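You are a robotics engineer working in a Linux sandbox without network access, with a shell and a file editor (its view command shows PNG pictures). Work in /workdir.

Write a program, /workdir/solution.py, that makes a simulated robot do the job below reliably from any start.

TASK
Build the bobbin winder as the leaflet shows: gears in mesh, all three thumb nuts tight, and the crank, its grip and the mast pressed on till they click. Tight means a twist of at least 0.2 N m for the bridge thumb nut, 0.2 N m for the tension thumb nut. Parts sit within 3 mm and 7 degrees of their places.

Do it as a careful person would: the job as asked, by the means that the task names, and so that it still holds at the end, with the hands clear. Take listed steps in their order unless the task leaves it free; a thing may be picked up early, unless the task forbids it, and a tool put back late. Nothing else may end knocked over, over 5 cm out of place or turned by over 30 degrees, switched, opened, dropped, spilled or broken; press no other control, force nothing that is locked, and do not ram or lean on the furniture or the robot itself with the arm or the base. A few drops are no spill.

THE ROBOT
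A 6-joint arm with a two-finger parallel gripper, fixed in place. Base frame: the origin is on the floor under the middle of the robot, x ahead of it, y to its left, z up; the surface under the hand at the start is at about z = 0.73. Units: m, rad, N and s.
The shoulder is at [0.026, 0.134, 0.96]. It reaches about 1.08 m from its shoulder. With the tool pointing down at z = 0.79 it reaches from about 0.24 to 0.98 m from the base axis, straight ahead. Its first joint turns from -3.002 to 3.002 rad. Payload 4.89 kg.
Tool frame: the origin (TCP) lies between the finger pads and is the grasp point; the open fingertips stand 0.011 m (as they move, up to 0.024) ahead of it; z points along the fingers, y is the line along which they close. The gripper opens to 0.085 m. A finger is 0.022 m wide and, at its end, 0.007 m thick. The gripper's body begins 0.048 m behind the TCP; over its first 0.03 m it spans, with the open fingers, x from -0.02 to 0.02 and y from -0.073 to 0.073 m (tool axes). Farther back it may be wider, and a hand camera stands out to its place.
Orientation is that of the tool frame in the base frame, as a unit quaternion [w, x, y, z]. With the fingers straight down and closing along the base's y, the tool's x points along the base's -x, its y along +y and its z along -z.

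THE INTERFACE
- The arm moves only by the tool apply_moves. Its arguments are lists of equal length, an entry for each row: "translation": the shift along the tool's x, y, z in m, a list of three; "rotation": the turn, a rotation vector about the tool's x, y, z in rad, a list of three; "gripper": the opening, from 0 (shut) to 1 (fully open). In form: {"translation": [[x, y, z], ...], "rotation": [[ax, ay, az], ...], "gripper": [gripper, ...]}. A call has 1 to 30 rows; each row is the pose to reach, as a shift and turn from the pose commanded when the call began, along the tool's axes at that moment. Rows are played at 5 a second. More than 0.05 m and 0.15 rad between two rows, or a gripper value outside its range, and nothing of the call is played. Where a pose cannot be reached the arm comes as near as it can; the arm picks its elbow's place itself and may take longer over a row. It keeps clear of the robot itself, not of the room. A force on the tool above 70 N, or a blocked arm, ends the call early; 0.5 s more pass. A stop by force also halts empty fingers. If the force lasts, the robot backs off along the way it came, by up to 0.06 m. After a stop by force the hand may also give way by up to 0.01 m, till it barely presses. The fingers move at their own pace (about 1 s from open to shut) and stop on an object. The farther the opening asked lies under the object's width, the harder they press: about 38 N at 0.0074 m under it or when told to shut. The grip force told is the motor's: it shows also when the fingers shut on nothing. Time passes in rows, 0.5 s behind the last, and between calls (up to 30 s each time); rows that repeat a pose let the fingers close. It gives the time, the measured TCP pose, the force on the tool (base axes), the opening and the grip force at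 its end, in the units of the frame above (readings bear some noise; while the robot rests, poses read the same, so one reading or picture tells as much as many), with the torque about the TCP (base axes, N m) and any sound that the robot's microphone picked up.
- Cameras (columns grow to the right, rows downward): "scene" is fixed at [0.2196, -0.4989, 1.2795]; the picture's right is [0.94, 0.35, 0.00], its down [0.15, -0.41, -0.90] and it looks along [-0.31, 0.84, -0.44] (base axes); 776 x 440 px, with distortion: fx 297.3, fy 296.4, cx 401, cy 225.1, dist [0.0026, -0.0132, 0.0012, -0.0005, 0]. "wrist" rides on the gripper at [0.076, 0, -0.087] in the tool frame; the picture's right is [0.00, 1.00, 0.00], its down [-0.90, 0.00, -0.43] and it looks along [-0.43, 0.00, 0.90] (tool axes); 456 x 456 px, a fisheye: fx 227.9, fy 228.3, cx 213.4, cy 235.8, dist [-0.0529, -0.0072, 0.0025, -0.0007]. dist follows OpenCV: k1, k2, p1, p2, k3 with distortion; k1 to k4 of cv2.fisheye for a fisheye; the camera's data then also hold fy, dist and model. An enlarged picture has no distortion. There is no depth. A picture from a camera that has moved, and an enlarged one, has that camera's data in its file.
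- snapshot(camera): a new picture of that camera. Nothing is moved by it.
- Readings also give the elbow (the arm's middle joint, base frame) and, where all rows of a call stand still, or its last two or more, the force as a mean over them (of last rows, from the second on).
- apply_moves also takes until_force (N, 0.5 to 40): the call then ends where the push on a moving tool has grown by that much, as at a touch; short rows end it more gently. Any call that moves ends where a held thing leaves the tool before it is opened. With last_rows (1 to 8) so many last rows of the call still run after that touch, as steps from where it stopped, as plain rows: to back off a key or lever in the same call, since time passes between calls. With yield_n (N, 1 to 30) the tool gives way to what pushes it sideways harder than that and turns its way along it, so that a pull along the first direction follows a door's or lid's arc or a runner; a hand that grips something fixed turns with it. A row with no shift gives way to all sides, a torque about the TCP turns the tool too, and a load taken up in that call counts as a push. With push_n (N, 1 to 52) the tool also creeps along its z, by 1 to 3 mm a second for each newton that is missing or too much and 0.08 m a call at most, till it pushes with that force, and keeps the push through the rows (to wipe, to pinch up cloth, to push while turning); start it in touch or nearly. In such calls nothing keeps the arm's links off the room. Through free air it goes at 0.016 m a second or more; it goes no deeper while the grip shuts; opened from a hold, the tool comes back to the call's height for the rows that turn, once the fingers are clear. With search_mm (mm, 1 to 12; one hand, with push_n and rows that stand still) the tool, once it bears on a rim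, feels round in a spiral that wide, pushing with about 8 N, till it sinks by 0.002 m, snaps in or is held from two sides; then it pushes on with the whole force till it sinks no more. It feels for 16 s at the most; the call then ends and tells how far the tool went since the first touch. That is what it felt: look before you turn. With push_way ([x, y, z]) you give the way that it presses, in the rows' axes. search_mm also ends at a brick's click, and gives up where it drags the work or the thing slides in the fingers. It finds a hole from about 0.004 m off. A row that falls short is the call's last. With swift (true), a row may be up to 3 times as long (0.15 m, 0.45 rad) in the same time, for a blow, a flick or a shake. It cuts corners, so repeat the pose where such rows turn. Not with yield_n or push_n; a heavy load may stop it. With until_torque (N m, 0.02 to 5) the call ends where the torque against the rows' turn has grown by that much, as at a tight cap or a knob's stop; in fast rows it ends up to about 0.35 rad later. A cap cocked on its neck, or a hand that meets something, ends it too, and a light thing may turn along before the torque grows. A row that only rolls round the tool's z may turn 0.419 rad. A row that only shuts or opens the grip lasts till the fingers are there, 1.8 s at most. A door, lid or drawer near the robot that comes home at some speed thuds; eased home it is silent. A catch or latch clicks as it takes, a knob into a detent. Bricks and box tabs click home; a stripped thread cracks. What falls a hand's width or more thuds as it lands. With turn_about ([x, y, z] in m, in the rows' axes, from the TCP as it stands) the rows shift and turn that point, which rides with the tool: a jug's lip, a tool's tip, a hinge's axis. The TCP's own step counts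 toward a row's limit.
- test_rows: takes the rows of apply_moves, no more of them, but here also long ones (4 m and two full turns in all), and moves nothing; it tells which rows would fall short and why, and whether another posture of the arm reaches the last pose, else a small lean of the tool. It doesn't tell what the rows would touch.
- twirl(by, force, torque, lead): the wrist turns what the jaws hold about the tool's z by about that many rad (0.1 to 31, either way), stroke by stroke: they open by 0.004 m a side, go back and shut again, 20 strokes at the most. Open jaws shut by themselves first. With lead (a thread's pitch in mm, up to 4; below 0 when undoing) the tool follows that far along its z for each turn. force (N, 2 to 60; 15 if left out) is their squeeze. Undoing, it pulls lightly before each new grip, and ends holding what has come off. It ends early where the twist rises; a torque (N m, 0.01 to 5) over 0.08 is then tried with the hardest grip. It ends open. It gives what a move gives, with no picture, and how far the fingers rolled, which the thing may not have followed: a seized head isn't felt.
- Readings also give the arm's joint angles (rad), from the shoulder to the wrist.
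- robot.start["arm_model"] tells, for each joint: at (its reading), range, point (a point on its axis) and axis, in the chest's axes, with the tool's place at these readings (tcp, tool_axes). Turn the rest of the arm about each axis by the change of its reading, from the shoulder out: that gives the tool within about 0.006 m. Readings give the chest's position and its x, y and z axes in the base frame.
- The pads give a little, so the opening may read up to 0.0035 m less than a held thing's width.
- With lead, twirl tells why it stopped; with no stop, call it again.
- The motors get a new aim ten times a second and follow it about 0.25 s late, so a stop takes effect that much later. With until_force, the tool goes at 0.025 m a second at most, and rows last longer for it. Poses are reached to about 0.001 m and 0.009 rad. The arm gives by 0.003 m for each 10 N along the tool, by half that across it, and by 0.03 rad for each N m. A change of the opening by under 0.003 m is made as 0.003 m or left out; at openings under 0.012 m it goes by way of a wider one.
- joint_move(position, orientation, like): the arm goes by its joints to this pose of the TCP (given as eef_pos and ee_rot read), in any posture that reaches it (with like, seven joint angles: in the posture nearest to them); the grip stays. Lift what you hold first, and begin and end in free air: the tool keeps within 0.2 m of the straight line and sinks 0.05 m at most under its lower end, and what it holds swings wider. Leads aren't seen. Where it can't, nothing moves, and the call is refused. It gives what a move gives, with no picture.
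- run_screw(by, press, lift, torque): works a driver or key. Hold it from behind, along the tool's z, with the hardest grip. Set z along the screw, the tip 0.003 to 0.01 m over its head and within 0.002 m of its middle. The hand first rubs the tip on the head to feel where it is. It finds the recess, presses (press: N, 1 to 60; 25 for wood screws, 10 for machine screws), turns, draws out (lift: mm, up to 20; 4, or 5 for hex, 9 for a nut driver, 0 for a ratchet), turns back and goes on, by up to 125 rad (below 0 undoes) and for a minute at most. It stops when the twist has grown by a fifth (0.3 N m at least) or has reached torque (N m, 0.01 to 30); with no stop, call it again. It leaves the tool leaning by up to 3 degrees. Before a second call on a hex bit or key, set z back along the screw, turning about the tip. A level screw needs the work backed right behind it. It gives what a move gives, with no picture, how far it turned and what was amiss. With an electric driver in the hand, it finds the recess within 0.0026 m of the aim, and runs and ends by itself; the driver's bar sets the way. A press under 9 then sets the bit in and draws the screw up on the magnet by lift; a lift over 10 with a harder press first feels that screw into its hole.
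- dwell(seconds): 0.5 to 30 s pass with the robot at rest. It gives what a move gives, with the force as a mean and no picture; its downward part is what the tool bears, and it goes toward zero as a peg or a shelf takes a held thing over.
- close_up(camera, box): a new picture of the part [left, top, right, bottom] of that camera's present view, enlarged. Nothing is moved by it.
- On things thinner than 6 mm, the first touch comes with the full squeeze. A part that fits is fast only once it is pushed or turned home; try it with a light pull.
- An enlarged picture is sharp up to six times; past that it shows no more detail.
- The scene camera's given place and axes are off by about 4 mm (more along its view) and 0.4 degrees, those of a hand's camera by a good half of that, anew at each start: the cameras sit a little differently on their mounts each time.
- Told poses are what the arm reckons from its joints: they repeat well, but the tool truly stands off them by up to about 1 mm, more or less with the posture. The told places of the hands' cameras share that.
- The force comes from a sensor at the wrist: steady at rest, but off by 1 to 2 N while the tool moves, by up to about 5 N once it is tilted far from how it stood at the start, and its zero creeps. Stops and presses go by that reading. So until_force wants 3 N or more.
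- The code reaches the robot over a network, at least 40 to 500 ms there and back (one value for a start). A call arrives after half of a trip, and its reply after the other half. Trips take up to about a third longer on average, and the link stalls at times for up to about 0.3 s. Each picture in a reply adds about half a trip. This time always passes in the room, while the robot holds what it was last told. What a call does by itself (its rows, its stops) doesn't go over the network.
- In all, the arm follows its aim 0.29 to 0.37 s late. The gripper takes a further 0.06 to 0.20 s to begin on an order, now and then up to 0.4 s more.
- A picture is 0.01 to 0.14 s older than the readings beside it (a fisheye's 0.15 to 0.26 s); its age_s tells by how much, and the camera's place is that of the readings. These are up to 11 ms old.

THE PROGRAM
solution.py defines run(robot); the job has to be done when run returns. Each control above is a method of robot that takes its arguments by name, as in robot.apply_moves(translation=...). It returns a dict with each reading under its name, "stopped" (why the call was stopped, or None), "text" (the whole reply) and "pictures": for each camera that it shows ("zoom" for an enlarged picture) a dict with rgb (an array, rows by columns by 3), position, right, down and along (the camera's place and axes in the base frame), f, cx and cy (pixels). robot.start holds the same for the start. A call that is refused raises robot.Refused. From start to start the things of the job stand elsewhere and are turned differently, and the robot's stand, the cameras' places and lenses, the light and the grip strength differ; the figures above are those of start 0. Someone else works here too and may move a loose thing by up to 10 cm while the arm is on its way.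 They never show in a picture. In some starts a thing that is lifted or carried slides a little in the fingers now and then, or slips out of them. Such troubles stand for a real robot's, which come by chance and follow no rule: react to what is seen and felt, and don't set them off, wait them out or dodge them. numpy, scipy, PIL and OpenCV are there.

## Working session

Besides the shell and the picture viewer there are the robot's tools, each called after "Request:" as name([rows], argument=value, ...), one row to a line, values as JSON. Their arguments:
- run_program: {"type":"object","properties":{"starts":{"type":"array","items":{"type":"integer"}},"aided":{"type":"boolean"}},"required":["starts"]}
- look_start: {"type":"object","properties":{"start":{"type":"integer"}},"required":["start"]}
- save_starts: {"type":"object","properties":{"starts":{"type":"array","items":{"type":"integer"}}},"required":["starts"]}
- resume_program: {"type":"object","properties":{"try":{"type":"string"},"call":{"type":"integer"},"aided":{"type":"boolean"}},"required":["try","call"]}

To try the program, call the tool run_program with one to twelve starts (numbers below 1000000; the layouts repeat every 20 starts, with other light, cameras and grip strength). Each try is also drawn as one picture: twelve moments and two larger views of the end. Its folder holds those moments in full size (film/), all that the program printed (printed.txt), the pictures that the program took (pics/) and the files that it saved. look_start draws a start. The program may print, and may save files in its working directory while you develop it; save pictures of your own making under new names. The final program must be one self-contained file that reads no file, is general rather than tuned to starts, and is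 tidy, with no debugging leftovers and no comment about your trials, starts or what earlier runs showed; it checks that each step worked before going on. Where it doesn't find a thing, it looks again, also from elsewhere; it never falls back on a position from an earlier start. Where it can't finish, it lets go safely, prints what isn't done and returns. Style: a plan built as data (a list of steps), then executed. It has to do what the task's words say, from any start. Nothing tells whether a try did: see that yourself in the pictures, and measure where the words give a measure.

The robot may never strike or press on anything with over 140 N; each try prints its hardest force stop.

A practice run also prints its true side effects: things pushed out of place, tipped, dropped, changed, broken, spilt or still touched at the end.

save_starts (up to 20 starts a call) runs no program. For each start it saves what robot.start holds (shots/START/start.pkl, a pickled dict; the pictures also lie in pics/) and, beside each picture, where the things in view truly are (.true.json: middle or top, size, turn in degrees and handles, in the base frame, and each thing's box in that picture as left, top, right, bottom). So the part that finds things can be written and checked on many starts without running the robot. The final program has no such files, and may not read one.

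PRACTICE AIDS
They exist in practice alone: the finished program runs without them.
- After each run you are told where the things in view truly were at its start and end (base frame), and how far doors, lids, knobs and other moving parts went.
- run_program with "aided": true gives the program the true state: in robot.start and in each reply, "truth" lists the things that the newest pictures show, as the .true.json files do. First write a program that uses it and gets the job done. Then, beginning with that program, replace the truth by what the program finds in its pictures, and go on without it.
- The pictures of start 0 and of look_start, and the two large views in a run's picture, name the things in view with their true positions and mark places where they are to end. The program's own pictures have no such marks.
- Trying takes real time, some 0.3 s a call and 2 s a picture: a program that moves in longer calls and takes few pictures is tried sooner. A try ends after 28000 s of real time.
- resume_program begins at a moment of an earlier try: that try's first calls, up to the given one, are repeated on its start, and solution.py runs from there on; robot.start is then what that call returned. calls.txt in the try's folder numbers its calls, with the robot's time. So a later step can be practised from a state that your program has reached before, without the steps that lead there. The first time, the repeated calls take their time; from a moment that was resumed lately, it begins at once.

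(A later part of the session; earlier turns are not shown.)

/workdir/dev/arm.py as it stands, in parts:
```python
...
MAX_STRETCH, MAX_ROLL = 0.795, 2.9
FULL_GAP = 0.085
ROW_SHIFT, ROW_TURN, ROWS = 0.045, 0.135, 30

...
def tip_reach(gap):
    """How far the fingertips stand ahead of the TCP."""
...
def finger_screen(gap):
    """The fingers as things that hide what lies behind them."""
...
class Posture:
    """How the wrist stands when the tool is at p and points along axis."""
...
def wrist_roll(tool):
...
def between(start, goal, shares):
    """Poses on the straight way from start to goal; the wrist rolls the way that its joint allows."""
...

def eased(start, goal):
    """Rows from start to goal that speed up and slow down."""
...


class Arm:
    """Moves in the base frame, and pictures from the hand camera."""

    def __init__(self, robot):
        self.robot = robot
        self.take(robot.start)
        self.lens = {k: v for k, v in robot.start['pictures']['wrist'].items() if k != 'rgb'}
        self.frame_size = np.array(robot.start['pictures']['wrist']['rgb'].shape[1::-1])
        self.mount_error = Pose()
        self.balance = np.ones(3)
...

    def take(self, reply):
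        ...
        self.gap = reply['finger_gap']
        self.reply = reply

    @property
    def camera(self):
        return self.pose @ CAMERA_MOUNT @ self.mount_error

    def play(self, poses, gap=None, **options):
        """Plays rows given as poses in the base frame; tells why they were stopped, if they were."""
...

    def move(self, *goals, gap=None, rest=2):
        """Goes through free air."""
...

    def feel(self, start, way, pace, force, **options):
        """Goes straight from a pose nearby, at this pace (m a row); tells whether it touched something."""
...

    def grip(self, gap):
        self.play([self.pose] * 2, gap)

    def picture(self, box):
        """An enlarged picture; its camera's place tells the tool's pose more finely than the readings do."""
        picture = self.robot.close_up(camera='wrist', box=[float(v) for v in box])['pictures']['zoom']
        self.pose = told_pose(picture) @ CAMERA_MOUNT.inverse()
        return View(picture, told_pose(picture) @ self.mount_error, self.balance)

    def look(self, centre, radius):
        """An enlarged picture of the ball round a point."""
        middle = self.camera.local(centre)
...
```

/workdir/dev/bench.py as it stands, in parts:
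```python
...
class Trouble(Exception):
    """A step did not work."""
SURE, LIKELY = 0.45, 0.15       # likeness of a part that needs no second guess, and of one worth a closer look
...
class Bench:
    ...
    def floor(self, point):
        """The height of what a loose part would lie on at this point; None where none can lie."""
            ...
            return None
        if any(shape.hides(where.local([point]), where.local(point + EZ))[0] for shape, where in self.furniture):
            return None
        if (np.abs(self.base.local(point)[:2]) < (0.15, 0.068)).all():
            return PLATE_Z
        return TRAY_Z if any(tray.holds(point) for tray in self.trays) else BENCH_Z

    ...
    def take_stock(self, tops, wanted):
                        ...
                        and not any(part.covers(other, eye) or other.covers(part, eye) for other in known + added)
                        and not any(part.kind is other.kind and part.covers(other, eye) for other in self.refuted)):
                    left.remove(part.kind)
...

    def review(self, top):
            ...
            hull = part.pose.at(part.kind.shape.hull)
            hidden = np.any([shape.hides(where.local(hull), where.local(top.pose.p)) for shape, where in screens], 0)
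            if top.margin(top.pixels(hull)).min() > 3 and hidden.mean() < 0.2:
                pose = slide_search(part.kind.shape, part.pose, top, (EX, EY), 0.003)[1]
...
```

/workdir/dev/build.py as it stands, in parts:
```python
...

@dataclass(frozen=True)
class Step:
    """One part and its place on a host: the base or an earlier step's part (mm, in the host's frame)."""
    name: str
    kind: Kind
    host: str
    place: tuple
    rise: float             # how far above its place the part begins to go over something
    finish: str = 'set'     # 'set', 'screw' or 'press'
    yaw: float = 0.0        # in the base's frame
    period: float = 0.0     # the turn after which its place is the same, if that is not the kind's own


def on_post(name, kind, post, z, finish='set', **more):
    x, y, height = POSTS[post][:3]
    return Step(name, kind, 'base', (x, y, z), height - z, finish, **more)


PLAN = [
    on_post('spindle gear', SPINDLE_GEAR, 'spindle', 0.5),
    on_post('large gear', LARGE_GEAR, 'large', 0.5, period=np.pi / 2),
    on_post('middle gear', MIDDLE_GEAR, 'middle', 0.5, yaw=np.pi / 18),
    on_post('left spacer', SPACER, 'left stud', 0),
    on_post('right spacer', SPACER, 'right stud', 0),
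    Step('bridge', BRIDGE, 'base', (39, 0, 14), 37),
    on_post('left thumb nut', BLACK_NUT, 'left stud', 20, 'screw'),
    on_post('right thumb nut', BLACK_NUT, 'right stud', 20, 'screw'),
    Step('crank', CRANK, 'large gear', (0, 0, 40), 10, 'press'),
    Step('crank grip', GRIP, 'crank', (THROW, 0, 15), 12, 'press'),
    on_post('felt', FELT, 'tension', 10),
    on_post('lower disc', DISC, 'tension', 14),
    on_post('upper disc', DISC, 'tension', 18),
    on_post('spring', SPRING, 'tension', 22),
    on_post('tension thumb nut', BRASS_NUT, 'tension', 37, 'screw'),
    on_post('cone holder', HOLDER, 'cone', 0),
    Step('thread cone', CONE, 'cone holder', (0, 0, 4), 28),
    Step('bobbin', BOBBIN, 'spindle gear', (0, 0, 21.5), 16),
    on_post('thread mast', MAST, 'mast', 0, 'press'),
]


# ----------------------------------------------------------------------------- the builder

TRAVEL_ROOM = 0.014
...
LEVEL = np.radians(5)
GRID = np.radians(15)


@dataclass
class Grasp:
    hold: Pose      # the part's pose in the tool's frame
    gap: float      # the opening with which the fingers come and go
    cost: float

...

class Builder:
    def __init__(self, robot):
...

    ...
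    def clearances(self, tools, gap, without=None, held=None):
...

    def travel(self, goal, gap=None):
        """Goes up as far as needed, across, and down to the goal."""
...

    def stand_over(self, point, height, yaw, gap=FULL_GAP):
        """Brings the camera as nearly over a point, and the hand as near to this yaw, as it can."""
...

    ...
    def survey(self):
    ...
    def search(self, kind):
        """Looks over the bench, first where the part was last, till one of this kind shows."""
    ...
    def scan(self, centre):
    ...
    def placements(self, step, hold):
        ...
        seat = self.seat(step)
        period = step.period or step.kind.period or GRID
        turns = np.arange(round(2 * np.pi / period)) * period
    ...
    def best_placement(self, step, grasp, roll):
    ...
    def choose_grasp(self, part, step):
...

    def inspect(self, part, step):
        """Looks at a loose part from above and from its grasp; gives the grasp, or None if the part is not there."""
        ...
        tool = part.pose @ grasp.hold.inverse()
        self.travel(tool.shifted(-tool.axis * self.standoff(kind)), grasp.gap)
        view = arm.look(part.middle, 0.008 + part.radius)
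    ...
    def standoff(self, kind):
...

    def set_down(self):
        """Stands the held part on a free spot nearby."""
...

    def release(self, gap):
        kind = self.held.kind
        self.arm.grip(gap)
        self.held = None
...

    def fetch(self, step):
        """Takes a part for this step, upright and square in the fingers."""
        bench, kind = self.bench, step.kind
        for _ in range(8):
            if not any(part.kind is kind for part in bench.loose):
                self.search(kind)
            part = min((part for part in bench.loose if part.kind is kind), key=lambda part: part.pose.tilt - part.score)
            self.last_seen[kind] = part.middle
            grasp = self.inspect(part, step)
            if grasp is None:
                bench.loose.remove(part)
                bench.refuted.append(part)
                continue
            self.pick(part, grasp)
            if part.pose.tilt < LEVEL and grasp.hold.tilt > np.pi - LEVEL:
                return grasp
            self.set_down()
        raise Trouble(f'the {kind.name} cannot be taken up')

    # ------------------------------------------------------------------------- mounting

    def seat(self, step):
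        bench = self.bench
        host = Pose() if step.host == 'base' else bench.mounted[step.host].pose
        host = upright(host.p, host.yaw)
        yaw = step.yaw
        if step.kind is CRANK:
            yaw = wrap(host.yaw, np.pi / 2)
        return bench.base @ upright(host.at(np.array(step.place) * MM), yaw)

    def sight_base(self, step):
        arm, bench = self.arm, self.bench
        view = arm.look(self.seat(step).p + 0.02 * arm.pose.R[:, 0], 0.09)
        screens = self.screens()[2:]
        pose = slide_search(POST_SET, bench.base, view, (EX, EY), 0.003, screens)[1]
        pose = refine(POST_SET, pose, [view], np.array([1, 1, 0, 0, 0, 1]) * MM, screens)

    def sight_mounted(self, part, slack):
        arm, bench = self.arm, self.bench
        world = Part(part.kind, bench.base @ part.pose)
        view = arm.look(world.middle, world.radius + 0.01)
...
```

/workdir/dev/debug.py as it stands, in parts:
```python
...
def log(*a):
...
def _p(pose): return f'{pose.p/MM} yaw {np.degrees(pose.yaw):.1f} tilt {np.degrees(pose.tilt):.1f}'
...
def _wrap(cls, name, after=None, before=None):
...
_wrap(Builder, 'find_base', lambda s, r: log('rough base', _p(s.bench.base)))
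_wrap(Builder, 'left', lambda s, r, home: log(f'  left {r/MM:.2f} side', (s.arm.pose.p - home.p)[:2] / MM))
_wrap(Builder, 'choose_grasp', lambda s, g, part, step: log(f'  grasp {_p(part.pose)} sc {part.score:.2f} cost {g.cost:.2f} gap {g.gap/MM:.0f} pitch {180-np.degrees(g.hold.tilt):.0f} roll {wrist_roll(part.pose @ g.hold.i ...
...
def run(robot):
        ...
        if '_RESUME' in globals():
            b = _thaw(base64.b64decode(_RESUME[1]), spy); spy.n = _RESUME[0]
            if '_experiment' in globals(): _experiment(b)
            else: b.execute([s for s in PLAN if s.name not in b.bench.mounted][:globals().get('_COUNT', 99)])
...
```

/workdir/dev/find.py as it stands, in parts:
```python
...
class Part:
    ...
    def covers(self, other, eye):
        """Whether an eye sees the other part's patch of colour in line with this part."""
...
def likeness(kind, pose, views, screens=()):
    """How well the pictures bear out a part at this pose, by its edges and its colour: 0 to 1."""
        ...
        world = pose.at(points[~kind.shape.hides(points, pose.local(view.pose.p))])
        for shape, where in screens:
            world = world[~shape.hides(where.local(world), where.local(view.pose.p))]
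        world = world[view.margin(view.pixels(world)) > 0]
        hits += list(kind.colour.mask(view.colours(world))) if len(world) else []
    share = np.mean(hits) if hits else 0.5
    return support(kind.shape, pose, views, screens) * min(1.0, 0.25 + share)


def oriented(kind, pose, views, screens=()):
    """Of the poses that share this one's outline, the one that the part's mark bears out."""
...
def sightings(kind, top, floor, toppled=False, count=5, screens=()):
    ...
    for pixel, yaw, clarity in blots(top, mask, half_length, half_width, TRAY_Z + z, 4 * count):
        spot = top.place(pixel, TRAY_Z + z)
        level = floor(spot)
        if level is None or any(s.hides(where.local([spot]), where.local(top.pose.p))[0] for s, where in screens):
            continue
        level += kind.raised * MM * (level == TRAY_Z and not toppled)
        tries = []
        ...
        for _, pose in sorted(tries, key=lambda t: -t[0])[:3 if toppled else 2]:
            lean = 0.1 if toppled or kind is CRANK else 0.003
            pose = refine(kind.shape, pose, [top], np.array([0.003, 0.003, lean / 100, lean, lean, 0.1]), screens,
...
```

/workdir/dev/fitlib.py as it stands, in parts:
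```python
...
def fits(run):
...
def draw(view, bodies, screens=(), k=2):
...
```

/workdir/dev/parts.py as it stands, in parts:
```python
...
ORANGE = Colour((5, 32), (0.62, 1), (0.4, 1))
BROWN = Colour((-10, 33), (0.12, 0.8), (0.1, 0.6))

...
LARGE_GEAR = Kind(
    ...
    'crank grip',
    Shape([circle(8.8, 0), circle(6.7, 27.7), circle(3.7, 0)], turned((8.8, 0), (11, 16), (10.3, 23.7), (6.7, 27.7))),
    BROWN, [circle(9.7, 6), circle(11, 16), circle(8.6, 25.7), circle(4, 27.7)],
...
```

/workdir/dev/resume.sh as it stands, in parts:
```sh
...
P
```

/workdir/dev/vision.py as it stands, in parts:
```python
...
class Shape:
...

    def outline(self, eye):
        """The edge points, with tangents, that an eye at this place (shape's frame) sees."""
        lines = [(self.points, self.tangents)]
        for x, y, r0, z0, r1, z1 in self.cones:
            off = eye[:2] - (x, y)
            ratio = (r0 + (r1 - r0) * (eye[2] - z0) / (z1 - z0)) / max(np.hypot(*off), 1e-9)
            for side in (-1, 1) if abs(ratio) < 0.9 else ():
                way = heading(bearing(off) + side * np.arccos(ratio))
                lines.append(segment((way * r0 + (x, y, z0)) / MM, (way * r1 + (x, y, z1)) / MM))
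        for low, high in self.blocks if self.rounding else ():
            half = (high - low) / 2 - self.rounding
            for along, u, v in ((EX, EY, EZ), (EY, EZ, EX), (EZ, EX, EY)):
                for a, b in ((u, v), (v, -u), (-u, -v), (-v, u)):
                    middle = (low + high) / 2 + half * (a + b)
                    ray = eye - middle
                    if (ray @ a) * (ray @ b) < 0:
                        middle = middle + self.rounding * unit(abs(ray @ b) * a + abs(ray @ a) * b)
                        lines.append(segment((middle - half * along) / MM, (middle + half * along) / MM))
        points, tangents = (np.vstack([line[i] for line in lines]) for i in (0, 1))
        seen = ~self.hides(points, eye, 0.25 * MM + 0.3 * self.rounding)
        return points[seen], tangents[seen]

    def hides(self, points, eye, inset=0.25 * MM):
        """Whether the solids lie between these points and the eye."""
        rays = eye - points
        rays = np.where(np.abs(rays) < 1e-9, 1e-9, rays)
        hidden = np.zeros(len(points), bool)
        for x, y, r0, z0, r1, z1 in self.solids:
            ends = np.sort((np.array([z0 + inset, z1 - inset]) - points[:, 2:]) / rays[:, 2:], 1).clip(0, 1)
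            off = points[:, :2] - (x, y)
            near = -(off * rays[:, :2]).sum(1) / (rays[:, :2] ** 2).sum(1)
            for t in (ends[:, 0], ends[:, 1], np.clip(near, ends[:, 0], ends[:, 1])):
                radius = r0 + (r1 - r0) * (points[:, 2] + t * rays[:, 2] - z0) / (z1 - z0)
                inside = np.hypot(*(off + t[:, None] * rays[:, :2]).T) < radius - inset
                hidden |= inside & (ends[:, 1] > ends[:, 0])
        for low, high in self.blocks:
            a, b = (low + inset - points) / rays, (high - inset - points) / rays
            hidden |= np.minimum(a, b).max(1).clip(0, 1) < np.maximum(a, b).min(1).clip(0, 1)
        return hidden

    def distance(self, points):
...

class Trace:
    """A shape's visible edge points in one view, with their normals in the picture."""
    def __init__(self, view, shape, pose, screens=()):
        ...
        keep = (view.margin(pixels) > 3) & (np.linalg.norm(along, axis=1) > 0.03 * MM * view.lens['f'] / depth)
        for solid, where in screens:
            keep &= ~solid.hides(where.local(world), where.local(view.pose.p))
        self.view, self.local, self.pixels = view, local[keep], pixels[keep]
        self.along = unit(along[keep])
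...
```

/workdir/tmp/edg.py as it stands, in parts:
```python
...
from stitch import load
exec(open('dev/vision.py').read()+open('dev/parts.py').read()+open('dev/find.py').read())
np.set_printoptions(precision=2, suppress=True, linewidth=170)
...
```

View /workdir/tmp/a.png

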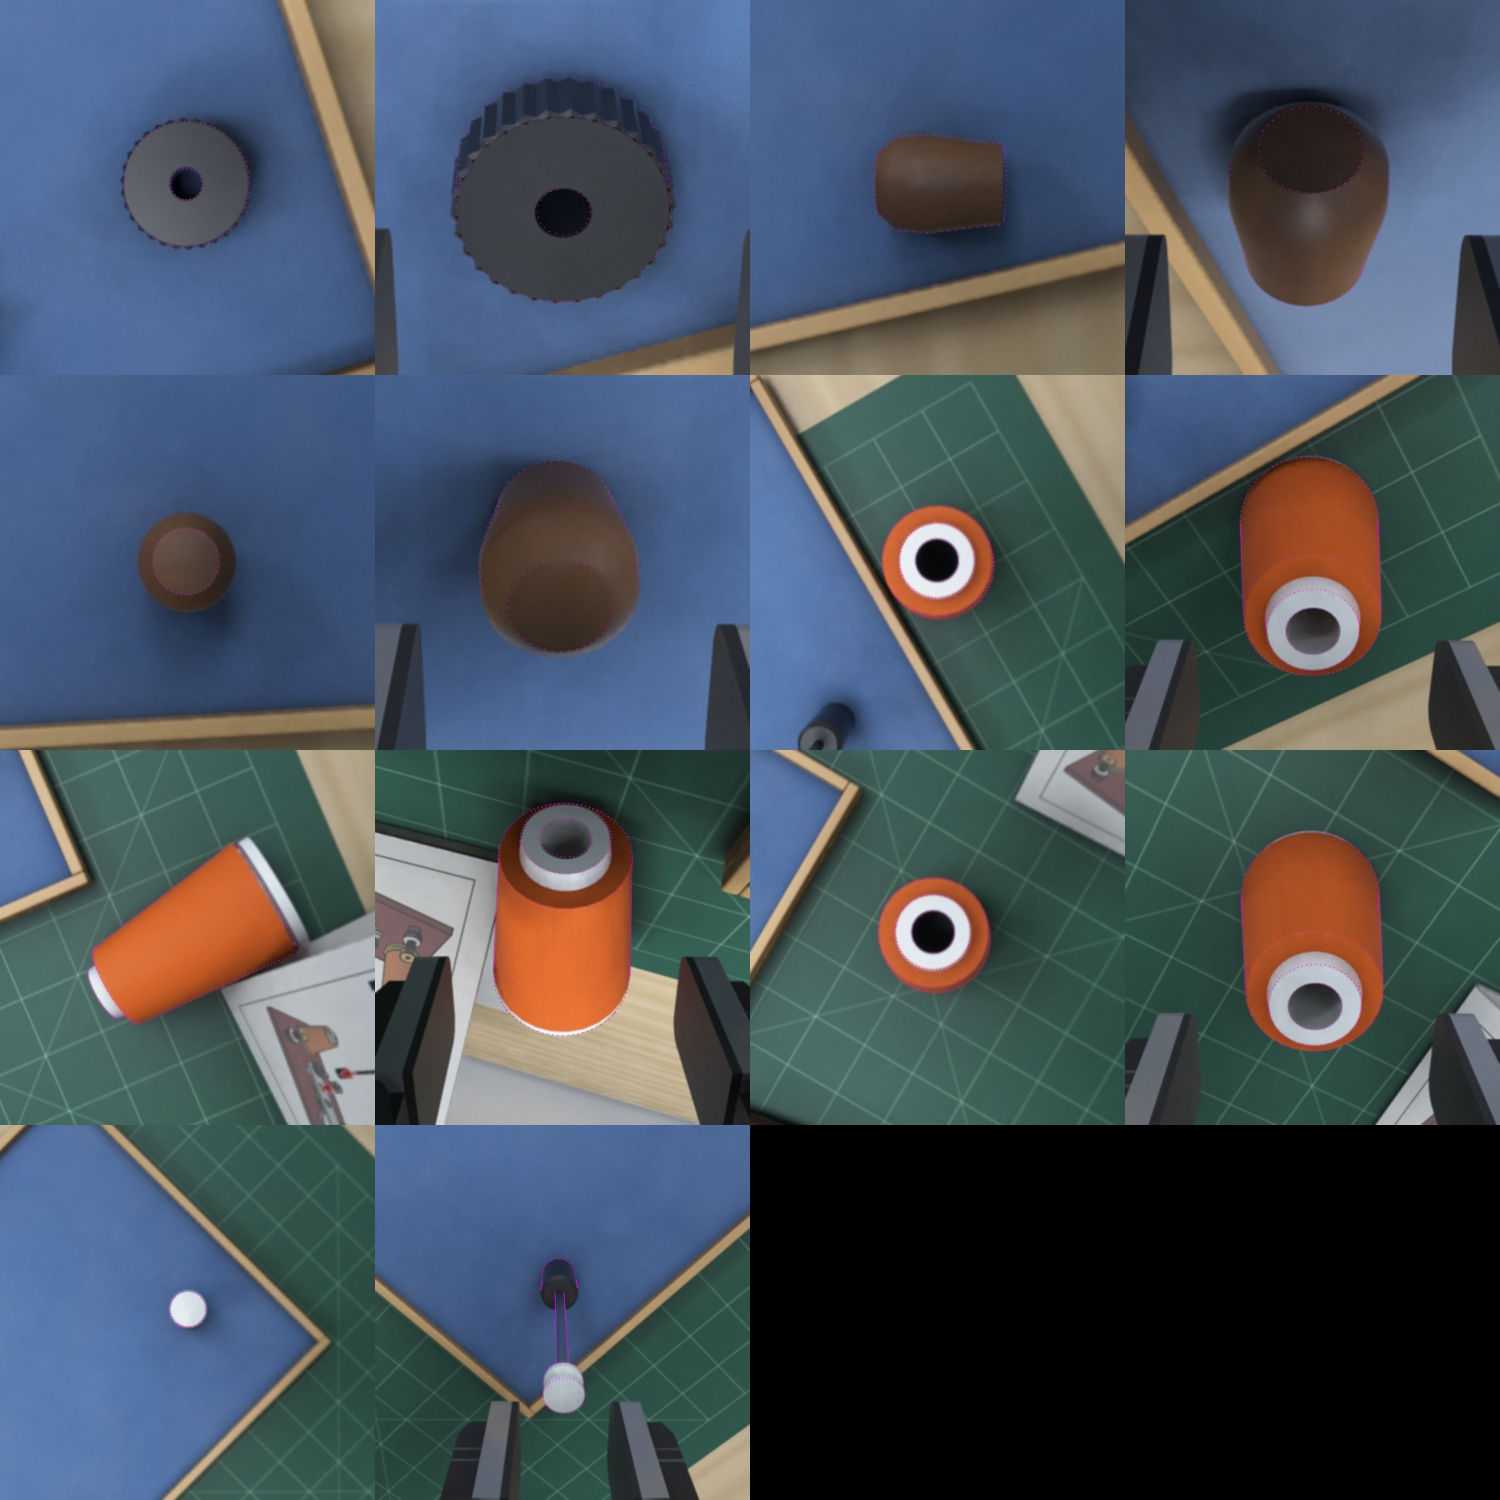

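```bash
cd /workdir; python3 - <<'E'
s = open('dev/vision.py').read()
a = s.index("    def outline(self, eye):"); b = s.index("    def hides(self")
s = s[:a] + '''    def outline(self, eye):
        """The edge points, with tangents, that an eye at this place (shape's frame) sees."""
        lines = [(self.points, self.tangents), *self.cone_outlines(eye), *self.block_outlines(eye)]
        points, tangents = (np.vstack([line[i] for line in lines]) for i in (0, 1))
        seen = ~self.hides(points, eye, 0.25 * MM + 0.3 * self.rounding)
        return points[seen], tangents[seen]

    def cone_outlines(self, eye):
        for x, y, r0, z0, r1, z1 in self.cones:
            off = eye[:2] - (x, y)
            ratio = (r0 + (r1 - r0) * (eye[2] - z0) / (z1 - z0)) / max(np.hypot(*off), 1e-9)
            for side in (-1, 1) if abs(ratio) < 0.9 else ():
                way = heading(bearing(off) + side * np.arccos(ratio))
                yield segment((way * r0 + (x, y, z0)) / MM, (way * r1 + (x, y, z1)) / MM)
        for lower, upper in zip(self.cones, self.cones[1:]):
            if (lower[4:] == upper[2:4]).all():
                points, tangents = circle(*upper[2:4] / MM, upper[:2] / MM)
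                rays = eye - points
                below, above = ((rays * np.cross(tangents, EZ)).sum(1) - rays[:, 2] * (r1 - r0) / (z1 - z0)
                                for _, _, r0, z0, r1, z1 in (lower, upper))
                yield points[below * above < 0], tangents[below * above < 0]

    def block_outlines(self, eye):
        for low, high in self.blocks if self.rounding else ():
            half = (high - low) / 2 - self.rounding
            for along, u, v in ((EX, EY, EZ), (EY, EZ, EX), (EZ, EX, EY)):
                for a, b in ((u, v), (v, -u), (-u, -v), (-v, u)):
                    middle = (low + high) / 2 + half * (a + b)
                    ray = eye - middle
                    if (ray @ a) * (ray @ b) < 0:
                        middle = middle + self.rounding * unit(abs(ray @ b) * a + abs(ray @ a) * b)
                        yield segment((middle - half * along) / MM, (middle + half * along) / MM)

''' + s[b:]
open('dev/vision.py','w').write(s)
E
sed -i 's/^BROWN = Colour((-10, 33)/BROWN = Colour((4, 34)/' dev/parts.py
cat > tmp/v.py <<'E'
exec(open('/workdir/dev/fitlib.py').read())
F = fits('017_start3'); cs=[[d['out'],d['views'],d['screens']] for d in F if d['name']=='GRIP' and len(d['views'])==2]
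def mk(r0,r1,z1,r2,z2,r3,z3): return Shape([circle(r0,0),circle(r3,z3,count=16)], turned((r0,0),(r1,z1),(r2,z2),(r3,z3)))
P=tune(mk, dict(r0=8.8,r1=11,z1=16,r2=10.3,z2=23.7,r3=6.7,z3=27.7), cs[1:], rounds=3, span=.6, only='r0 r1 r2 z3 r3'.split())
for c in cs: print(support(mk(**P), refine(mk(**P), c[0], c[1], np.array([2,2,3,100,100,100])*MM), c[1], c[2]))
cs[0][0]=refine(mk(**P), cs[0][0], cs[0][1], np.array([2,2,3,100,100,100])*MM); print(cs[0][0].p/MM, np.degrees(cs[0][0].tilt))
mont([draw(v,[(mk(**P),c[0])],c[2]) for c in cs for v in c[1]],4)
E
python3 tmp/v.py | sed 's/np.float64//g'
```

```text
start [0.48]
{'r0': (9.0), 'r1': (11.0), 'z1': 16, 'r2': (10.3), 'z2': 23.7, 'r3': (6.9), 'z3': (27.9)} [0.55]
{'r0': (8.93), 'r1': (11.0), 'z1': 16, 'r2': (10.3), 'z2': 23.7, 'r3': (6.97), 'z3': (27.7)} [0.57]
{'r0': (8.97), 'r1': (11.0), 'z1': 16, 'r2': (10.3), 'z2': 23.7, 'r3': (6.97), 'z3': (27.58)} [0.58]
0.5664984330168302
0.6935040997628759
[696.57 154.3  748.3 ] 90.46941376773654
```

View /workdir/tmp/a.png

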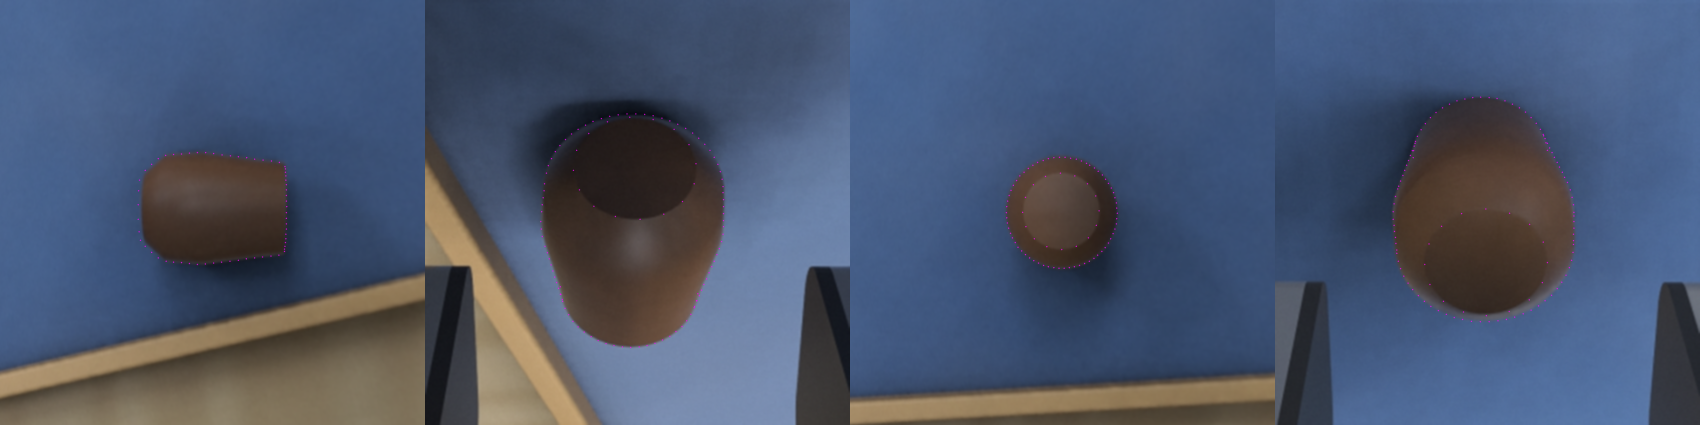

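```bash
cd /workdir; python3 - <<'E'
import re
s = open('dev/parts.py').read()
s = s.replace("Shape([circle(8.8, 0), circle(6.7, 27.7), circle(3.7, 0)], turned((8.8, 0), (11, 16), (10.3, 23.7), (6.7, 27.7))),",
              "Shape([circle(9, 0), circle(7, 27.7, count=24), circle(3.7, 0)],\n          turned((9, 0), (11, 16), (10.3, 23.7), (7, 27.7))),")
open('dev/parts.py','w').write(s)

s = open('dev/arm.py').read()
a = s.index("def eased("); b = s.index("class Arm:")
s = s[:a] + '''def eased(way, stride):
    """Rows along a way (poses) that speed up and slow down; stride is the longest row."""
    lengths = np.cumsum([0] + [max(np.linalg.norm(b.p - a.p) / stride, np.linalg.norm(turn_vector(a.R.T @ b.R)) / ROW_TURN)
                               for a, b in zip(way, way[1:])])
    pace = np.zeros(0)
    while pace.sum() < lengths[-1] - 0.003:
        ranks = np.arange(len(pace) + 1)
        pace = np.minimum(0.35 * (np.minimum(ranks, ranks[::-1]) + 1), 1.0)
    marks = np.interp(np.cumsum(pace) / max(pace.sum(), 1e-9) * lengths[-1], lengths, np.arange(len(way)))
    legs = np.minimum(marks.astype(int), len(way) - 2)
    return [between(way[i], way[i + 1], [mark - i])[0] for i, mark in zip(legs, marks)]


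def straight(start, goal):
    return between(start, goal, np.linspace(0, 1, 9))


''' + s[b:]
s = s.replace("ROW_SHIFT, ROW_TURN, ROWS = 0.045, 0.135, 30", "STRIDE, LADEN_STRIDE, ROW_TURN, ROWS = 0.045, 0.03, 0.135, 30")
s = s.replace('''        self.robot = robot
        self.take(robot.start)
''', '''        self.robot = robot
        self.sounds = []
        self.holds = 0.0        # the width of what the fingers hold
        self.take(robot.start)
''')
s = s.replace('''        self.reply = reply

''', '''        self.reply = reply
        self.sounds += [reply['heard']] if reply.get('heard') else []
        if self.holds and self.gap < self.holds - PAD_GIVE:
            self.holds = 0.0
            raise Trouble('the part slipped out of the fingers')

''')
s = s.replace("FULL_GAP = 0.085\n", "FULL_GAP, PAD_GIVE = 0.085, 0.0045\n")
a = s.index("    def move(self"); b = s.index("    def feel(")
s = s[:a] + '''    def follow(self, *ways, gap=None, rest=2):
        """Goes along these ways through free air."""
        rows = [row for way in ways for row in eased(way, LADEN_STRIDE if self.holds else STRIDE)]
        stopped = self.play(rows + [ways[-1][-1]] * (rest if rows else 1), gap)
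        if stopped:
            raise Trouble(f'the arm was stopped on its way ({stopped})')

    def move(self, *goals, **options):
        self.follow(*map(straight, [self.pose, *goals], goals), **options)

''' + s[b:]
s = s.replace('''    def grip(self, gap):
        self.play([self.pose] * 2, gap)
''', '''    def grip(self, gap):
        self.holds = 0.0
        self.play([self.pose] * 2, gap)

    def clasp(self, width):
        """Closes on a thing of this width; tells whether it is there."""
        self.grip(width - 0.012)
        if -PAD_GIVE < self.gap - width < 0.002:
            self.holds = width
        return bool(self.holds)
''')
open('dev/arm.py','w').write(s)

s = open('dev/find.py').read()
s = s.replace('''    share = np.mean(hits) if hits else 0.5
    return support(kind.shape, pose, views, screens) * min(1.0, 0.25 + share)''', '''    share = np.mean(hits) if hits else 0.5
    shown = max(np.mean(view.margin(view.pixels(pose.at(kind.shape.hull))) > 0) for view in views)
    return support(kind.shape, pose, views, screens) * min(1.0, 0.25 + share) * min(1.0, 1.3 * shown)''')
s = s.replace('''        spot = top.place(pixel, TRAY_Z + z)
        level = floor(spot)
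        if level is None or any(s.hides(where.local([spot]), where.local(top.pose.p))[0] for s, where in screens):
            continue
''', '''        level = floor(top.place(pixel, TRAY_Z + z))
        if level is None or hidden([top.place(pixel, level + z / 2)], top.pose.p, screens)[0]:
            continue
''')
s = s.replace('''        for shape, where in screens:
            world = world[~shape.hides(where.local(world), where.local(view.pose.p))]
        world = world[view.margin(view.pixels(world)) > 0]
''', '''        world = world[~hidden(world, view.pose.p, screens) & (view.margin(view.pixels(world)) > 0)]
''')
s = s.replace("lean = 0.1 if toppled or kind is CRANK else 0.003", "lean = 0.1 if toppled else 0.02 if kind is CRANK else 0.003")
open('dev/find.py','w').write(s)

s = open('dev/vision.py').read()
s = s.replace('''class Trace:''', '''def hidden(points, eye, screens):
    """Whether any of the screens (shape, pose) lies between these points and the eye."""
    behind = np.zeros(len(points), bool)
    for shape, pose in screens:
        behind |= shape.hides(pose.local(points), pose.local(eye))
    return behind


class Trace:''')
s = s.replace('''        for solid, where in screens:
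            keep &= ~solid.hides(where.local(world), where.local(view.pose.p))
''', '''        keep &= ~hidden(world, view.pose.p, screens)
''')
s = s.replace('''        hidden = np.zeros(len(points), bool)
        for x, y, r0''', '''        behind = np.zeros(len(points), bool)
        for x, y, r0''').replace("hidden |= inside", "behind |= inside").replace("hidden |= np.minimum(a, b)", "behind |= np.minimum(a, b)").replace("        return hidden\n", "        return behind\n")
open('dev/vision.py','w').write(s)

s = open('dev/bench.py').read()
s = s.replace('''        if any(shape.hides(where.local([point]), where.local(point + EZ))[0] for shape, where in self.furniture):
            return None
        if (np.abs(self.base.local(point)[:2]) < (0.15, 0.068)).all():
            return PLATE_Z
''', '''        if hidden([point], point + EZ, self.furniture)[0]:
            return None
        if (np.abs(self.base.local(point)[:2]) < (0.15, 0.068)).all():
            decks = [part.pose.at((0, 0, (part.kind.blot[1] - 1) * MM))[2] + MM for part in self.mounted.values()
                     if part.kind in (LARGE_GEAR, BRIDGE)
                     and hidden([(*point[:2], PLATE_Z)], point + EZ, [(part.kind.shape, self.base @ part.pose)])[0]]
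            return PLATE_Z + max(decks, default=0)
''')
s = s.replace("part.pose.at((0, 0, (part.kind.blot[1] - 1) * MM))[2] + MM for", "part.pose.p[2] + part.kind.blot[1] * MM for")
s = s.replace('''                        and not any(part.kind is other.kind and part.covers(other, eye) for other in self.refuted)):''',
'''                        and not any(part.kind is other.kind and np.linalg.norm(part.middle - other.middle) < 0.008
                                    for other in self.refuted)):''')
s = s.replace('''            hidden = np.any([shape.hides(where.local(hull), where.local(top.pose.p)) for shape, where in screens], 0)
            if top.margin(top.pixels(hull)).min() > 3 and hidden.mean() < 0.2:''', '''            if top.margin(top.pixels(hull)).min() > 3 and hidden(hull, top.pose.p, screens).mean() < 0.2:''')
open('dev/bench.py','w').write(s)

s = open('dev/build.py').read()
head = s[:s.index("@dataclass(frozen=True)\nclass Step")]
plan = '''@dataclass(frozen=True)
class Step:
    """One part and its place on a host: the base or an earlier step's part (mm, in the host's frame)."""
    name: str
    kind: Kind
    host: str
    place: tuple
    rise: float             # how far above its place the part begins to go over something
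    finish: str = 'set'     # 'set', 'screw' or 'press'
    yaw: float = 0.0        # in the base's frame


def on_post(name, kind, post, z, finish='set', yaw=0.0):
    x, y, height = POSTS[post][:3]
    return Step(name, kind, 'base', (x, y, z), height - z, finish, yaw)


PLAN = [
    on_post('spindle gear', SPINDLE_GEAR, 'spindle', 0.5),
    on_post('large gear', LARGE_GEAR, 'large', 0.5),
    on_post('middle gear', MIDDLE_GEAR, 'middle', 0.5, yaw=np.pi / 18),
    on_post('left spacer', SPACER, 'left stud', 0),
    on_post('right spacer', SPACER, 'right stud', 0),
    Step('bridge', BRIDGE, 'base', (39, 0, 14), 36),
    on_post('left thumb nut', BLACK_NUT, 'left stud', 20, 'screw'),
    on_post('right thumb nut', BLACK_NUT, 'right stud', 20, 'screw'),
    Step('crank', CRANK, 'large gear', (0, 0, 40), 9, 'press'),
    Step('crank grip', GRIP, 'crank', (THROW, 0, 14), 13, 'press'),
    on_post('felt', FELT, 'tension', 10),
    on_post('lower disc', DISC, 'tension', 14),
    on_post('upper disc', DISC, 'tension', 18.3),
    on_post('spring', SPRING, 'tension', 22.5),
    on_post('tension thumb nut', BRASS_NUT, 'tension', 37.5, 'screw'),
    on_post('cone holder', HOLDER, 'cone', 0),
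    Step('thread cone', CONE, 'cone holder', (0, 0, 4), 28),
    Step('bobbin', BOBBIN, 'spindle gear', (0, 0, 21.5), 16),
    on_post('thread mast', MAST, 'mast', 0, 'press'),
]
SHORT = {'set': 1.8 * MM, 'screw': 8 * MM, 'press': 4 * MM}     # how far above its place a part may stop at first
SEATED = 2.4 * MM
THREAD_PITCH, TWIST, PRESS = 1.0, 0.3, 50                       # mm, N m, N
ATTEMPTS = 6


'''
a = s.index("# ----------------------------------------------------------------------------- the builder")
s = head + plan + s[a:]
a = s.index("    def travel("); b = s.index("    def stand_over(")
s = s[:a] + '''    def free_height(self, tool, z, gap):
        """The lowest height from z up at which the hand, with what it holds, has room to travel."""
        while z < 1.08:
            over = Pose((*tool.p[:2], z), tool.R)
            lack = TRAVEL_ROOM - min(self.clearances([over], g, held=self.held).min() for g in {self.arm.gap, gap} - {None})
            if lack < 0:
                break
            z += lack + 0.003
        return z

    def travel(self, goal, gap=None):
        """Goes across to the goal, no higher than the things on the way call for."""
        start = self.arm.pose
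        count = 3 + int(np.linalg.norm(goal.p - start.p) / 0.015 + abs(wrist_roll(goal) - wrist_roll(start)) / 0.15)
        way = between(start, goal, np.linspace(0, 1, count))
        low = min(start.p[2], goal.p[2])
        heights = np.array([self.free_height(tool, low, gap) for tool in way])
        heights[[0, -1]] = np.maximum(heights[[0, -1]], (start.p[2], goal.p[2]))
        heights = np.minimum(np.maximum.accumulate(heights), np.maximum.accumulate(heights[::-1])[::-1])
        apart = np.abs(np.subtract.outer(np.arange(count), np.arange(count)))
        heights = (heights - 0.012 * np.clip(apart - 2, 0, None)).max(1)
        way = [Pose((*tool.p[:2], z), tool.R) for tool, z in zip(way, heights)]
        self.arm.follow(straight(start, way[0]), way, straight(way[-1], goal), gap=gap)

''' + s[b:]
s = s.replace("period = step.period or step.kind.period or GRID", "period = step.kind.period or GRID")
a = s.index("    def inspect("); b = s.index("    def set_down(")
s = s[:a] + '''    def locate(self, part):
        """Looks at a loose part from above; gives that view, or None if the part is not there."""
        kind, arm = part.kind, self.arm
        self.stand_over(part.middle, 0.12 + 1.6 * part.radius, bearing(-arm.pose.R[:, 0]))
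        top = arm.scan(part.middle, 0.025 + part.radius, 1)
        screens = self.screens(part)
        pose = slide_search(kind.shape, part.pose, top, (EX, EY), 0.005, screens)[1]
        pose = refine(kind.shape, pose, [top], LEANING if pose.tilt > LEVEL else STANDING, screens)
        seen = [Part(kind, pose, likeness(kind, pose, [top], screens))]
        for toppled in (False, True):
            if max(other.score for other in seen) < SURE:
                seen += sightings(kind, top, self.bench.floor, toppled, 2, screens)
        best = max(seen, key=lambda other: other.score)
        if best.score < LIKELY:
            return None
        part.pose = oriented(kind, best.pose, [top], screens)
        return top

    def measure(self, part, top, grasp):
        """Adds a look from over the grasp to the one from above; tells whether the two agree."""
        kind, screens = part.kind, self.screens(part)
        tool = part.pose @ grasp.hold.inverse()
        self.travel(tool.shifted(-tool.axis * standoff(kind)), grasp.gap)
        views = [top, self.arm.look(part.middle, 0.012 + part.radius)]
        screens = screens[:-1] + self.screens(part)[-1:]
        free = slide_search(kind.shape, part.pose, views[1], [unit(top.pose.p - part.middle)], 0.012, screens)[1]
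        free = refine(kind.shape, free, views, LEANING, screens)
        fits = [(likeness(kind, free, views, screens), free)]
        level = self.bench.floor(part.middle) or BENCH_Z
        for z in {level, level + kind.raised * MM} if min(free.tilt, part.pose.tilt) < 0.25 else ():
            for start in (part.pose, free):
                pose = refine(kind.shape, upright((*start.p[:2], z), start.yaw), views, STANDING, screens)
                fits.append((likeness(kind, pose, views, screens) + 0.08, pose))
        part.score, part.pose = max(fits, key=lambda fit: fit[0])
        return likeness(kind, part.pose, views[1:], screens) > LIKELY

    def pick(self, part, grasp):
        arm, kind = self.arm, part.kind
        tool = part.pose @ grasp.hold.inverse()
        way = tool.axis * standoff(kind)
        if arm.feel(tool.shifted(-way), way, 0.004, 6):
            raise Trouble(f'the fingers met something on their way to the {kind.name}')
        if not arm.clasp(kind.hold[3] * MM):
            arm.grip(grasp.gap)
            raise Trouble(f'the fingers did not close on the {kind.name}')
        self.bench.loose.remove(part)
        self.held = Part(kind, arm.pose.inverse() @ part.pose)
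        self.sight_held(lifted=False)
        arm.move(arm.pose.shifted(0.004 * EZ), arm.pose.shifted(0.016 * EZ), rest=0)

    def sight_held(self, lifted=True):
        """Measures how the part sits in the fingers; once lifted, it may have slid down or turned there."""
        arm, kind = self.arm, self.held.kind
        part = Part(kind, arm.pose @ self.held.pose)
        view = arm.look(part.middle, part.radius + 0.008)
        screens = [(finger_screen(arm.gap), arm.pose)]
        x, y, _ = arm.pose.R.T
        turns = np.arange(-2, 3) * min(kind.outline_period / 5, 0.04) if kind.period else [0]

        def fit(ways, span, tips, slack):
            pinch = Pose(part.pose.at(np.array([kind.hold[0], 0, kind.hold[1]]) * MM))
            starts = [pinch @ Pose(R=turn(y * tip)) @ pinch.inverse() @ part.pose @ upright((0, 0, 0), a)
                      for tip in tips for a in turns]
            pose = max((slide_search(kind.shape, start, view, ways, span, screens) for start in starts),
                       key=lambda found: found[0])[1]
            pose = refine(kind.shape, pose, [view], slack, screens, reaches=(0.8, 0.5, 0.4), axes=arm.pose.R)
            return support(kind.shape, pose, [view], screens), pose
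        score, pose = fit((x, y), 0.0007 if lifted else 0.002, [0], GRIPPED)
        if lifted and score < 0.8 * self.held.score:
            score, pose = max((score + 0.05, pose), fit((EZ, y), 0.008, np.arange(-3, 4) * 0.05, SLID),
                              key=lambda found: found[0])
        self.held = Part(kind, arm.pose.inverse() @ pose, score)

''' + s[b:]
s = s.replace("self.standoff(kind)", "standoff(kind)")
s = s.replace('''class Builder:''', '''def standoff(kind):
    """How far back from its grasp the fingertips are well clear of a part."""
    _, z, depth, _ = kind.hold
    return (kind.size[2] - z + depth) * MM + 0.018


class Builder:''')
s = s.replace('''GRID = np.radians(15)
''', '''GRID = np.radians(15)
# how far a pose may be off when it is fitted to a picture: three shifts (m) and three turns (rad)
STANDING = np.array([2, 2, 0.02, 1, 1, 50]) * MM
LEANING = np.array([2, 2, 3, 100, 100, 50]) * MM
GRIPPED = np.array([1, 1, 0.02, 2, 2, 50]) * MM
SLID = np.array([0.15, 1, 4, 5, 50, 50]) * MM
ON_POST = np.array([0.1, 0.1, 3, 5, 5, 50]) * MM
''')
a = s.index("    def fetch(")
s = s[:a] + '''    def fetch(self, step):
        """Takes a part for this step, upright and square in the fingers."""
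        bench, kind = self.bench, step.kind
        for _ in range(8):
            if not any(part.kind is kind for part in bench.loose):
                self.search(kind)
            part = min((part for part in bench.loose if part.kind is kind), key=lambda part: part.pose.tilt - part.score)
            self.last_seen[kind] = part.middle
            top = self.locate(part)
            if top is None:
                bench.loose.remove(part)
                bench.refuted.append(part)
                continue
            grasp = self.choose_grasp(part, step)
            if not self.measure(part, top, grasp):
                continue
            self.pick(part, grasp)
            if part.pose.tilt < LEVEL and grasp.hold.tilt > np.pi - LEVEL:
                return grasp
            self.set_down()
        raise Trouble(f'the {kind.name} cannot be taken up')

    # ------------------------------------------------------------------------- mounting

    def seat(self, step):
        bench = self.bench
        host = Pose() if step.host == 'base' else bench.mounted[step.host].pose
        yaw = wrap(host.yaw, np.pi / 2) if step.kind is CRANK else step.yaw
        return bench.base @ upright(host.at(np.array(step.place) * MM), yaw)

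    def sight_base(self, near):
        """Follows the small shifts of the base, by the posts that show round a point."""
        arm, bench = self.arm, self.bench
        view = arm.look(near + 0.02 * arm.pose.R[:, 0], 0.09)
        screens = self.screens()[2:]
        pose = slide_search(POST_SET, bench.base, view, (EX, EY), 0.003, screens)[1]
        pose = refine(POST_SET, pose, [view], np.array([1, 1, 0, 0, 0, 1]) * MM, screens)
        if support(POST_SET, pose, [view], screens) > 0.35:
            bench.base = pose

    def sight_host(self, step):
        """Measures from above where the part that takes this step's part stands, and how it is turned."""
        arm, bench = self.arm, self.bench
        host = bench.mounted[step.host]
        kind, pose = host.kind, bench.base @ host.pose
        self.stand_over(self.seat(step).p, 0.15, bearing(-arm.pose.R[:, 0]))
        view = arm.look(Part(kind, pose).middle, host.radius + 0.01)
        screens = self.screens(host)
        turns = np.arange(-12, 13) * 0.035 if kind is CRANK else np.arange(4) * kind.outline_period / 4
        pose = max((slide_search(kind.shape, pose @ upright((0, 0, 0), a), view, (EX, EY), 0.001, screens)
                    for a in turns), key=lambda found: found[0])[1]
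        pose = refine(kind.shape, pose, [view], STANDING, screens)
        pose = bench.base.inverse() @ (pose if kind is CRANK else oriented(kind, pose, [view], screens))
        host.pose = upright((*pose.p[:2], host.pose.p[2]), pose.yaw)

    def insert(self, step, angle):
        """Slides the held part over its post; gives how far above its place it stopped."""
        arm = self.arm

        def home():
            return self.seat(step) @ upright((0, 0, 0), angle) @ self.held.pose.inverse()

        def left():
            return arm.pose.p[2] - home().p[2]
        hover = (step.rise + 8) * MM * EZ
        short, astride = SHORT[step.finish], (step.rise - 2.5) * MM
        for _ in range(3):
            self.travel(home().shifted(hover))
            self.sight_base(self.seat(step).p)
            self.sight_held()
            arm.feel(home().shifted(hover), -hover - 3 * MM * EZ, 0.0015, 8, yield_n=2)
            if left() > astride:
                arm.play([arm.pose] * 5, push_n=9, search_mm=4)
            if left() < astride:
                break
        else:
            raise Trouble(f'the {step.name} does not go over its post')
        sway = min(step.kind.outline_period / 2, 0.2 if step.kind.period < np.pi else 1.2 / step.kind.size[0]) or 0.1
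        for push in (5, 20):
            if left() > short:
                pivot = Pose((*self.seat(step).p[:2], 0))
                arm.play([pivot @ upright((0, 0, 0), sway * np.sin(a)) @ pivot.inverse() @ arm.pose
                          for a in np.linspace(0, 2 * np.pi, 15)], push_n=push)
                arm.move(arm.pose.shifted(arm.reply['ft_force'][2] * 0.3 * MM * EZ))
        return left()

    def place(self, step):
        arm, bench = self.arm, self.bench
        if step.host != 'base':
            self.sight_host(step)
        grasp = self.fetch(step)
        grasp.hold = self.held.pose
        cost, angle = self.best_placement(step, grasp, wrist_roll(arm.pose))
        if cost == np.inf:
            raise Trouble(f'there is no room to mount the {step.name}')
        arm.sounds.clear()
        try:
            self.insert(step, angle)
        except Trouble:
            if arm.holds or np.linalg.norm((arm.pose.p - self.seat(step).p)[:2]) > 0.02:
                raise
        bench.mounted[step.name] = Part(step.kind, bench.base.inverse() @ self.seat(step) @ upright((0, 0, 0), angle))
        self.wanted.remove(step.kind)
        self.release(grasp.gap)

    def height(self, step):
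        """Looks how far above its place a part sits on its post; one that is not well on it counts as loose again."""
        arm, bench = self.arm, self.bench
        part = bench.mounted[step.name]
        kind, seat = part.kind, bench.base @ part.pose
        rise = step.rise * MM
        view = arm.look(Part(kind, seat).middle + rise / 2 * EZ, part.radius + 0.006 + rise / 3)
        screens = self.screens(part)
        fits = []
        for middle, span, odds in ((0, SEATED, 1.0), (rise / 2 + SEATED, rise / 2, 0.8)):
            turns = np.arange(-2, 3) * min(kind.outline_period / 5, 0.04) if kind.period else [0]
            pose = max((slide_search(kind.shape, seat @ upright(middle * EZ, a), view, [EZ], span, screens) for a in turns),
                       key=lambda found: found[0])[1]
            pose = refine(kind.shape, pose, [view], ON_POST, screens)
            fits.append(Part(kind, pose, odds * likeness(kind, pose, [view], screens)))
        seen = max(fits, key=lambda fit: fit.score)
        height = seen.pose.p[2] - seat.p[2]
        if seen.score > LIKELY and -SEATED < height < max(SEATED, SHORT[step.finish] + 1.5 * MM * (step.finish != 'set')):
            part.pose = upright(part.pose.p, seen.pose.yaw - bench.base.yaw)
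            return height
        del bench.mounted[step.name]
        self.wanted.append(kind)
        self.last_seen[kind] = seat.p
        bench.loose += [seen] if seen.score > LIKELY else []
        raise Trouble(f'the {step.name} is not down in its place')

    def screw(self, step, height):
        """Runs a thumb nut down its stud till the twist rises."""
        arm, kind = self.arm, step.kind
        _, z, depth, width = np.array(kind.hold) * MM
        grasp = self.seat(step).p + (z - depth + tip_reach(width) + 1.5 * MM) * EZ
        for _ in range(6):
            arm.move(Posture(grasp + max(height, 0) * EZ, -EZ).tool(wrist_roll(arm.pose)), gap=width + 0.01)
            arm.take(arm.robot.twirl(by=31, force=15, torque=TWIST, lead=THREAD_PITCH))
            height -= arm.reply['fingers rolled'] / (2 * np.pi) * THREAD_PITCH * MM
            if arm.reply['stopped']:
                break
        tight = 'twist' in (arm.reply['stopped'] or '')
        self.release(width + 0.01, kind)
        return tight

    def press(self, step, height):
        """Presses a part home with the tips of the shut fingers; tells whether it has clicked."""
        arm, kind = self.arm, step.kind
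        if not arm.sounds:
            top = self.seat(step).p + (height + kind.blot[1] * MM * (kind is CRANK) + kind.size[2] * MM * (kind is not CRANK)) * EZ
            over = Posture(top + (tip_reach(0) + 0.008) * EZ, -EZ).tool(wrist_roll(arm.pose))
            back = arm.pose
            arm.move(Pose((*over.p[:2], max(back.p[2], over.p[2])), over.R), gap=0)
            arm.grip(0)
            arm.move(over)
            if arm.feel(over, -0.014 * EZ, 0.0015, 4):
                arm.play([arm.pose] * 10, push_n=PRESS)
            arm.move(over, back)
            arm.grip(kind.hold[3] * MM + 0.02)
        return bool(arm.sounds)

    def mount(self, step):
        if step.name not in self.bench.mounted:
            self.place(step)
        height = self.height(step)
        if step.finish != 'set':
            if not getattr(self, step.finish)(step, height):
                raise Trouble(f'the {step.name} is not fast')
            if self.height(step) > SEATED:
                raise Trouble(f'the {step.name} is stuck above its place')

    def recover(self):
        """Gets the hand up and empty after a step has gone wrong."""
        arm = self.arm
        if self.held and not arm.holds:
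            self.last_seen[self.held.kind] = arm.pose.p
            self.held = None
        arm.move(arm.pose.shifted(0.03 * EZ))
        if self.held:
            self.set_down()

    def execute(self, plan):
        for step in plan:
            for attempt in range(ATTEMPTS):
                try:
                    if attempt:
                        self.recover()
                    self.mount(step)
                    break
                except Trouble as trouble:
                    print(f'{step.name}: {trouble}')
                    log('TROUBLE', trouble)
            else:
                break
        self.arm.move(self.arm.pose.shifted(0.08 * EZ))


def run(robot):
    builder = Builder(robot)
    builder.wanted = [step.kind for step in PLAN]
    builder.survey()
    builder.execute(PLAN)
'''
s = s.replace('''    def release(self, gap):
        kind = self.held.kind
''', '''    def release(self, gap, kind=None):
        kind = kind or self.held.kind
''')
open('dev/build.py','w').write(s)

s = open('dev/debug.py').read()
s = s.replace("_wrap(Builder, 'left', lambda s, r, home: log(f'  left {r/MM:.2f} side', (s.arm.pose.p - home.p)[:2] / MM))",
"""_wrap(Builder, 'insert', lambda s, r, step, a: log(f'  left {r/MM:.2f} side', ((s.arm.pose @ s.held.pose).p - s.seat(step).p)[:2] / MM))
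_wrap(Builder, 'height', lambda s, r, step: log(f'  height {r/MM:.2f} yaw {np.degrees(s.bench.mounted[step.name].pose.yaw):.1f}'))
_wrap(Builder, 'measure', lambda s, r, part, *a: log(f'  measured {r} {_p(part.pose)} sc {part.score:.2f}'))
_wrap(Builder, 'sight_host', lambda s, r, step: log(f'  host {_p(s.bench.mounted[step.host].pose)}'))
_wrap(Builder, 'sight_held', lambda s, r, **k: log(f'  held', s.held.pose.p / MM, f'tilt {180-np.degrees(s.held.pose.tilt):.1f} yaw {np.degrees(s.held.pose.yaw):.1f} sc {s.held.score:.2f}'))""")
s = s.replace("spy.n = _RESUME[0]\n", "spy.n = _RESUME[0]; b.arm.__dict__.setdefault('sounds', []); b.arm.__dict__.setdefault('holds', 0.0)\n")
open('dev/debug.py','w').write(s)
E
cat > dev/lg.sh <<'E'
#!/bin/bash
# dev/lg.sh run [from-regex] [width] : compact log (V=1 shows the fits)
grep -v "^    [A-Za-z~^]\|^  File" /workdir/runs/$1*/log.txt | sed -n "/${2:-.}/,\$p" | { [ -n "$V" ] && cat || grep -v " sup \["; } | sed 's/  */ /g; s/\[ /[/g; s/ \]/]/g; s/until_force=8 yield_n=2/feel/; s/stopped in row [0-9]*: //; s/|stopped: the twist.*//; s/the twist at the wrist rose to the torque asked for/TWIST/; s/by=31 force=15 torque=0.3 lead=1.0//' | cut -c1-${3:-210}
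E
dev/resume.sh 017_start3 172 2
```

```text
(no output)
```

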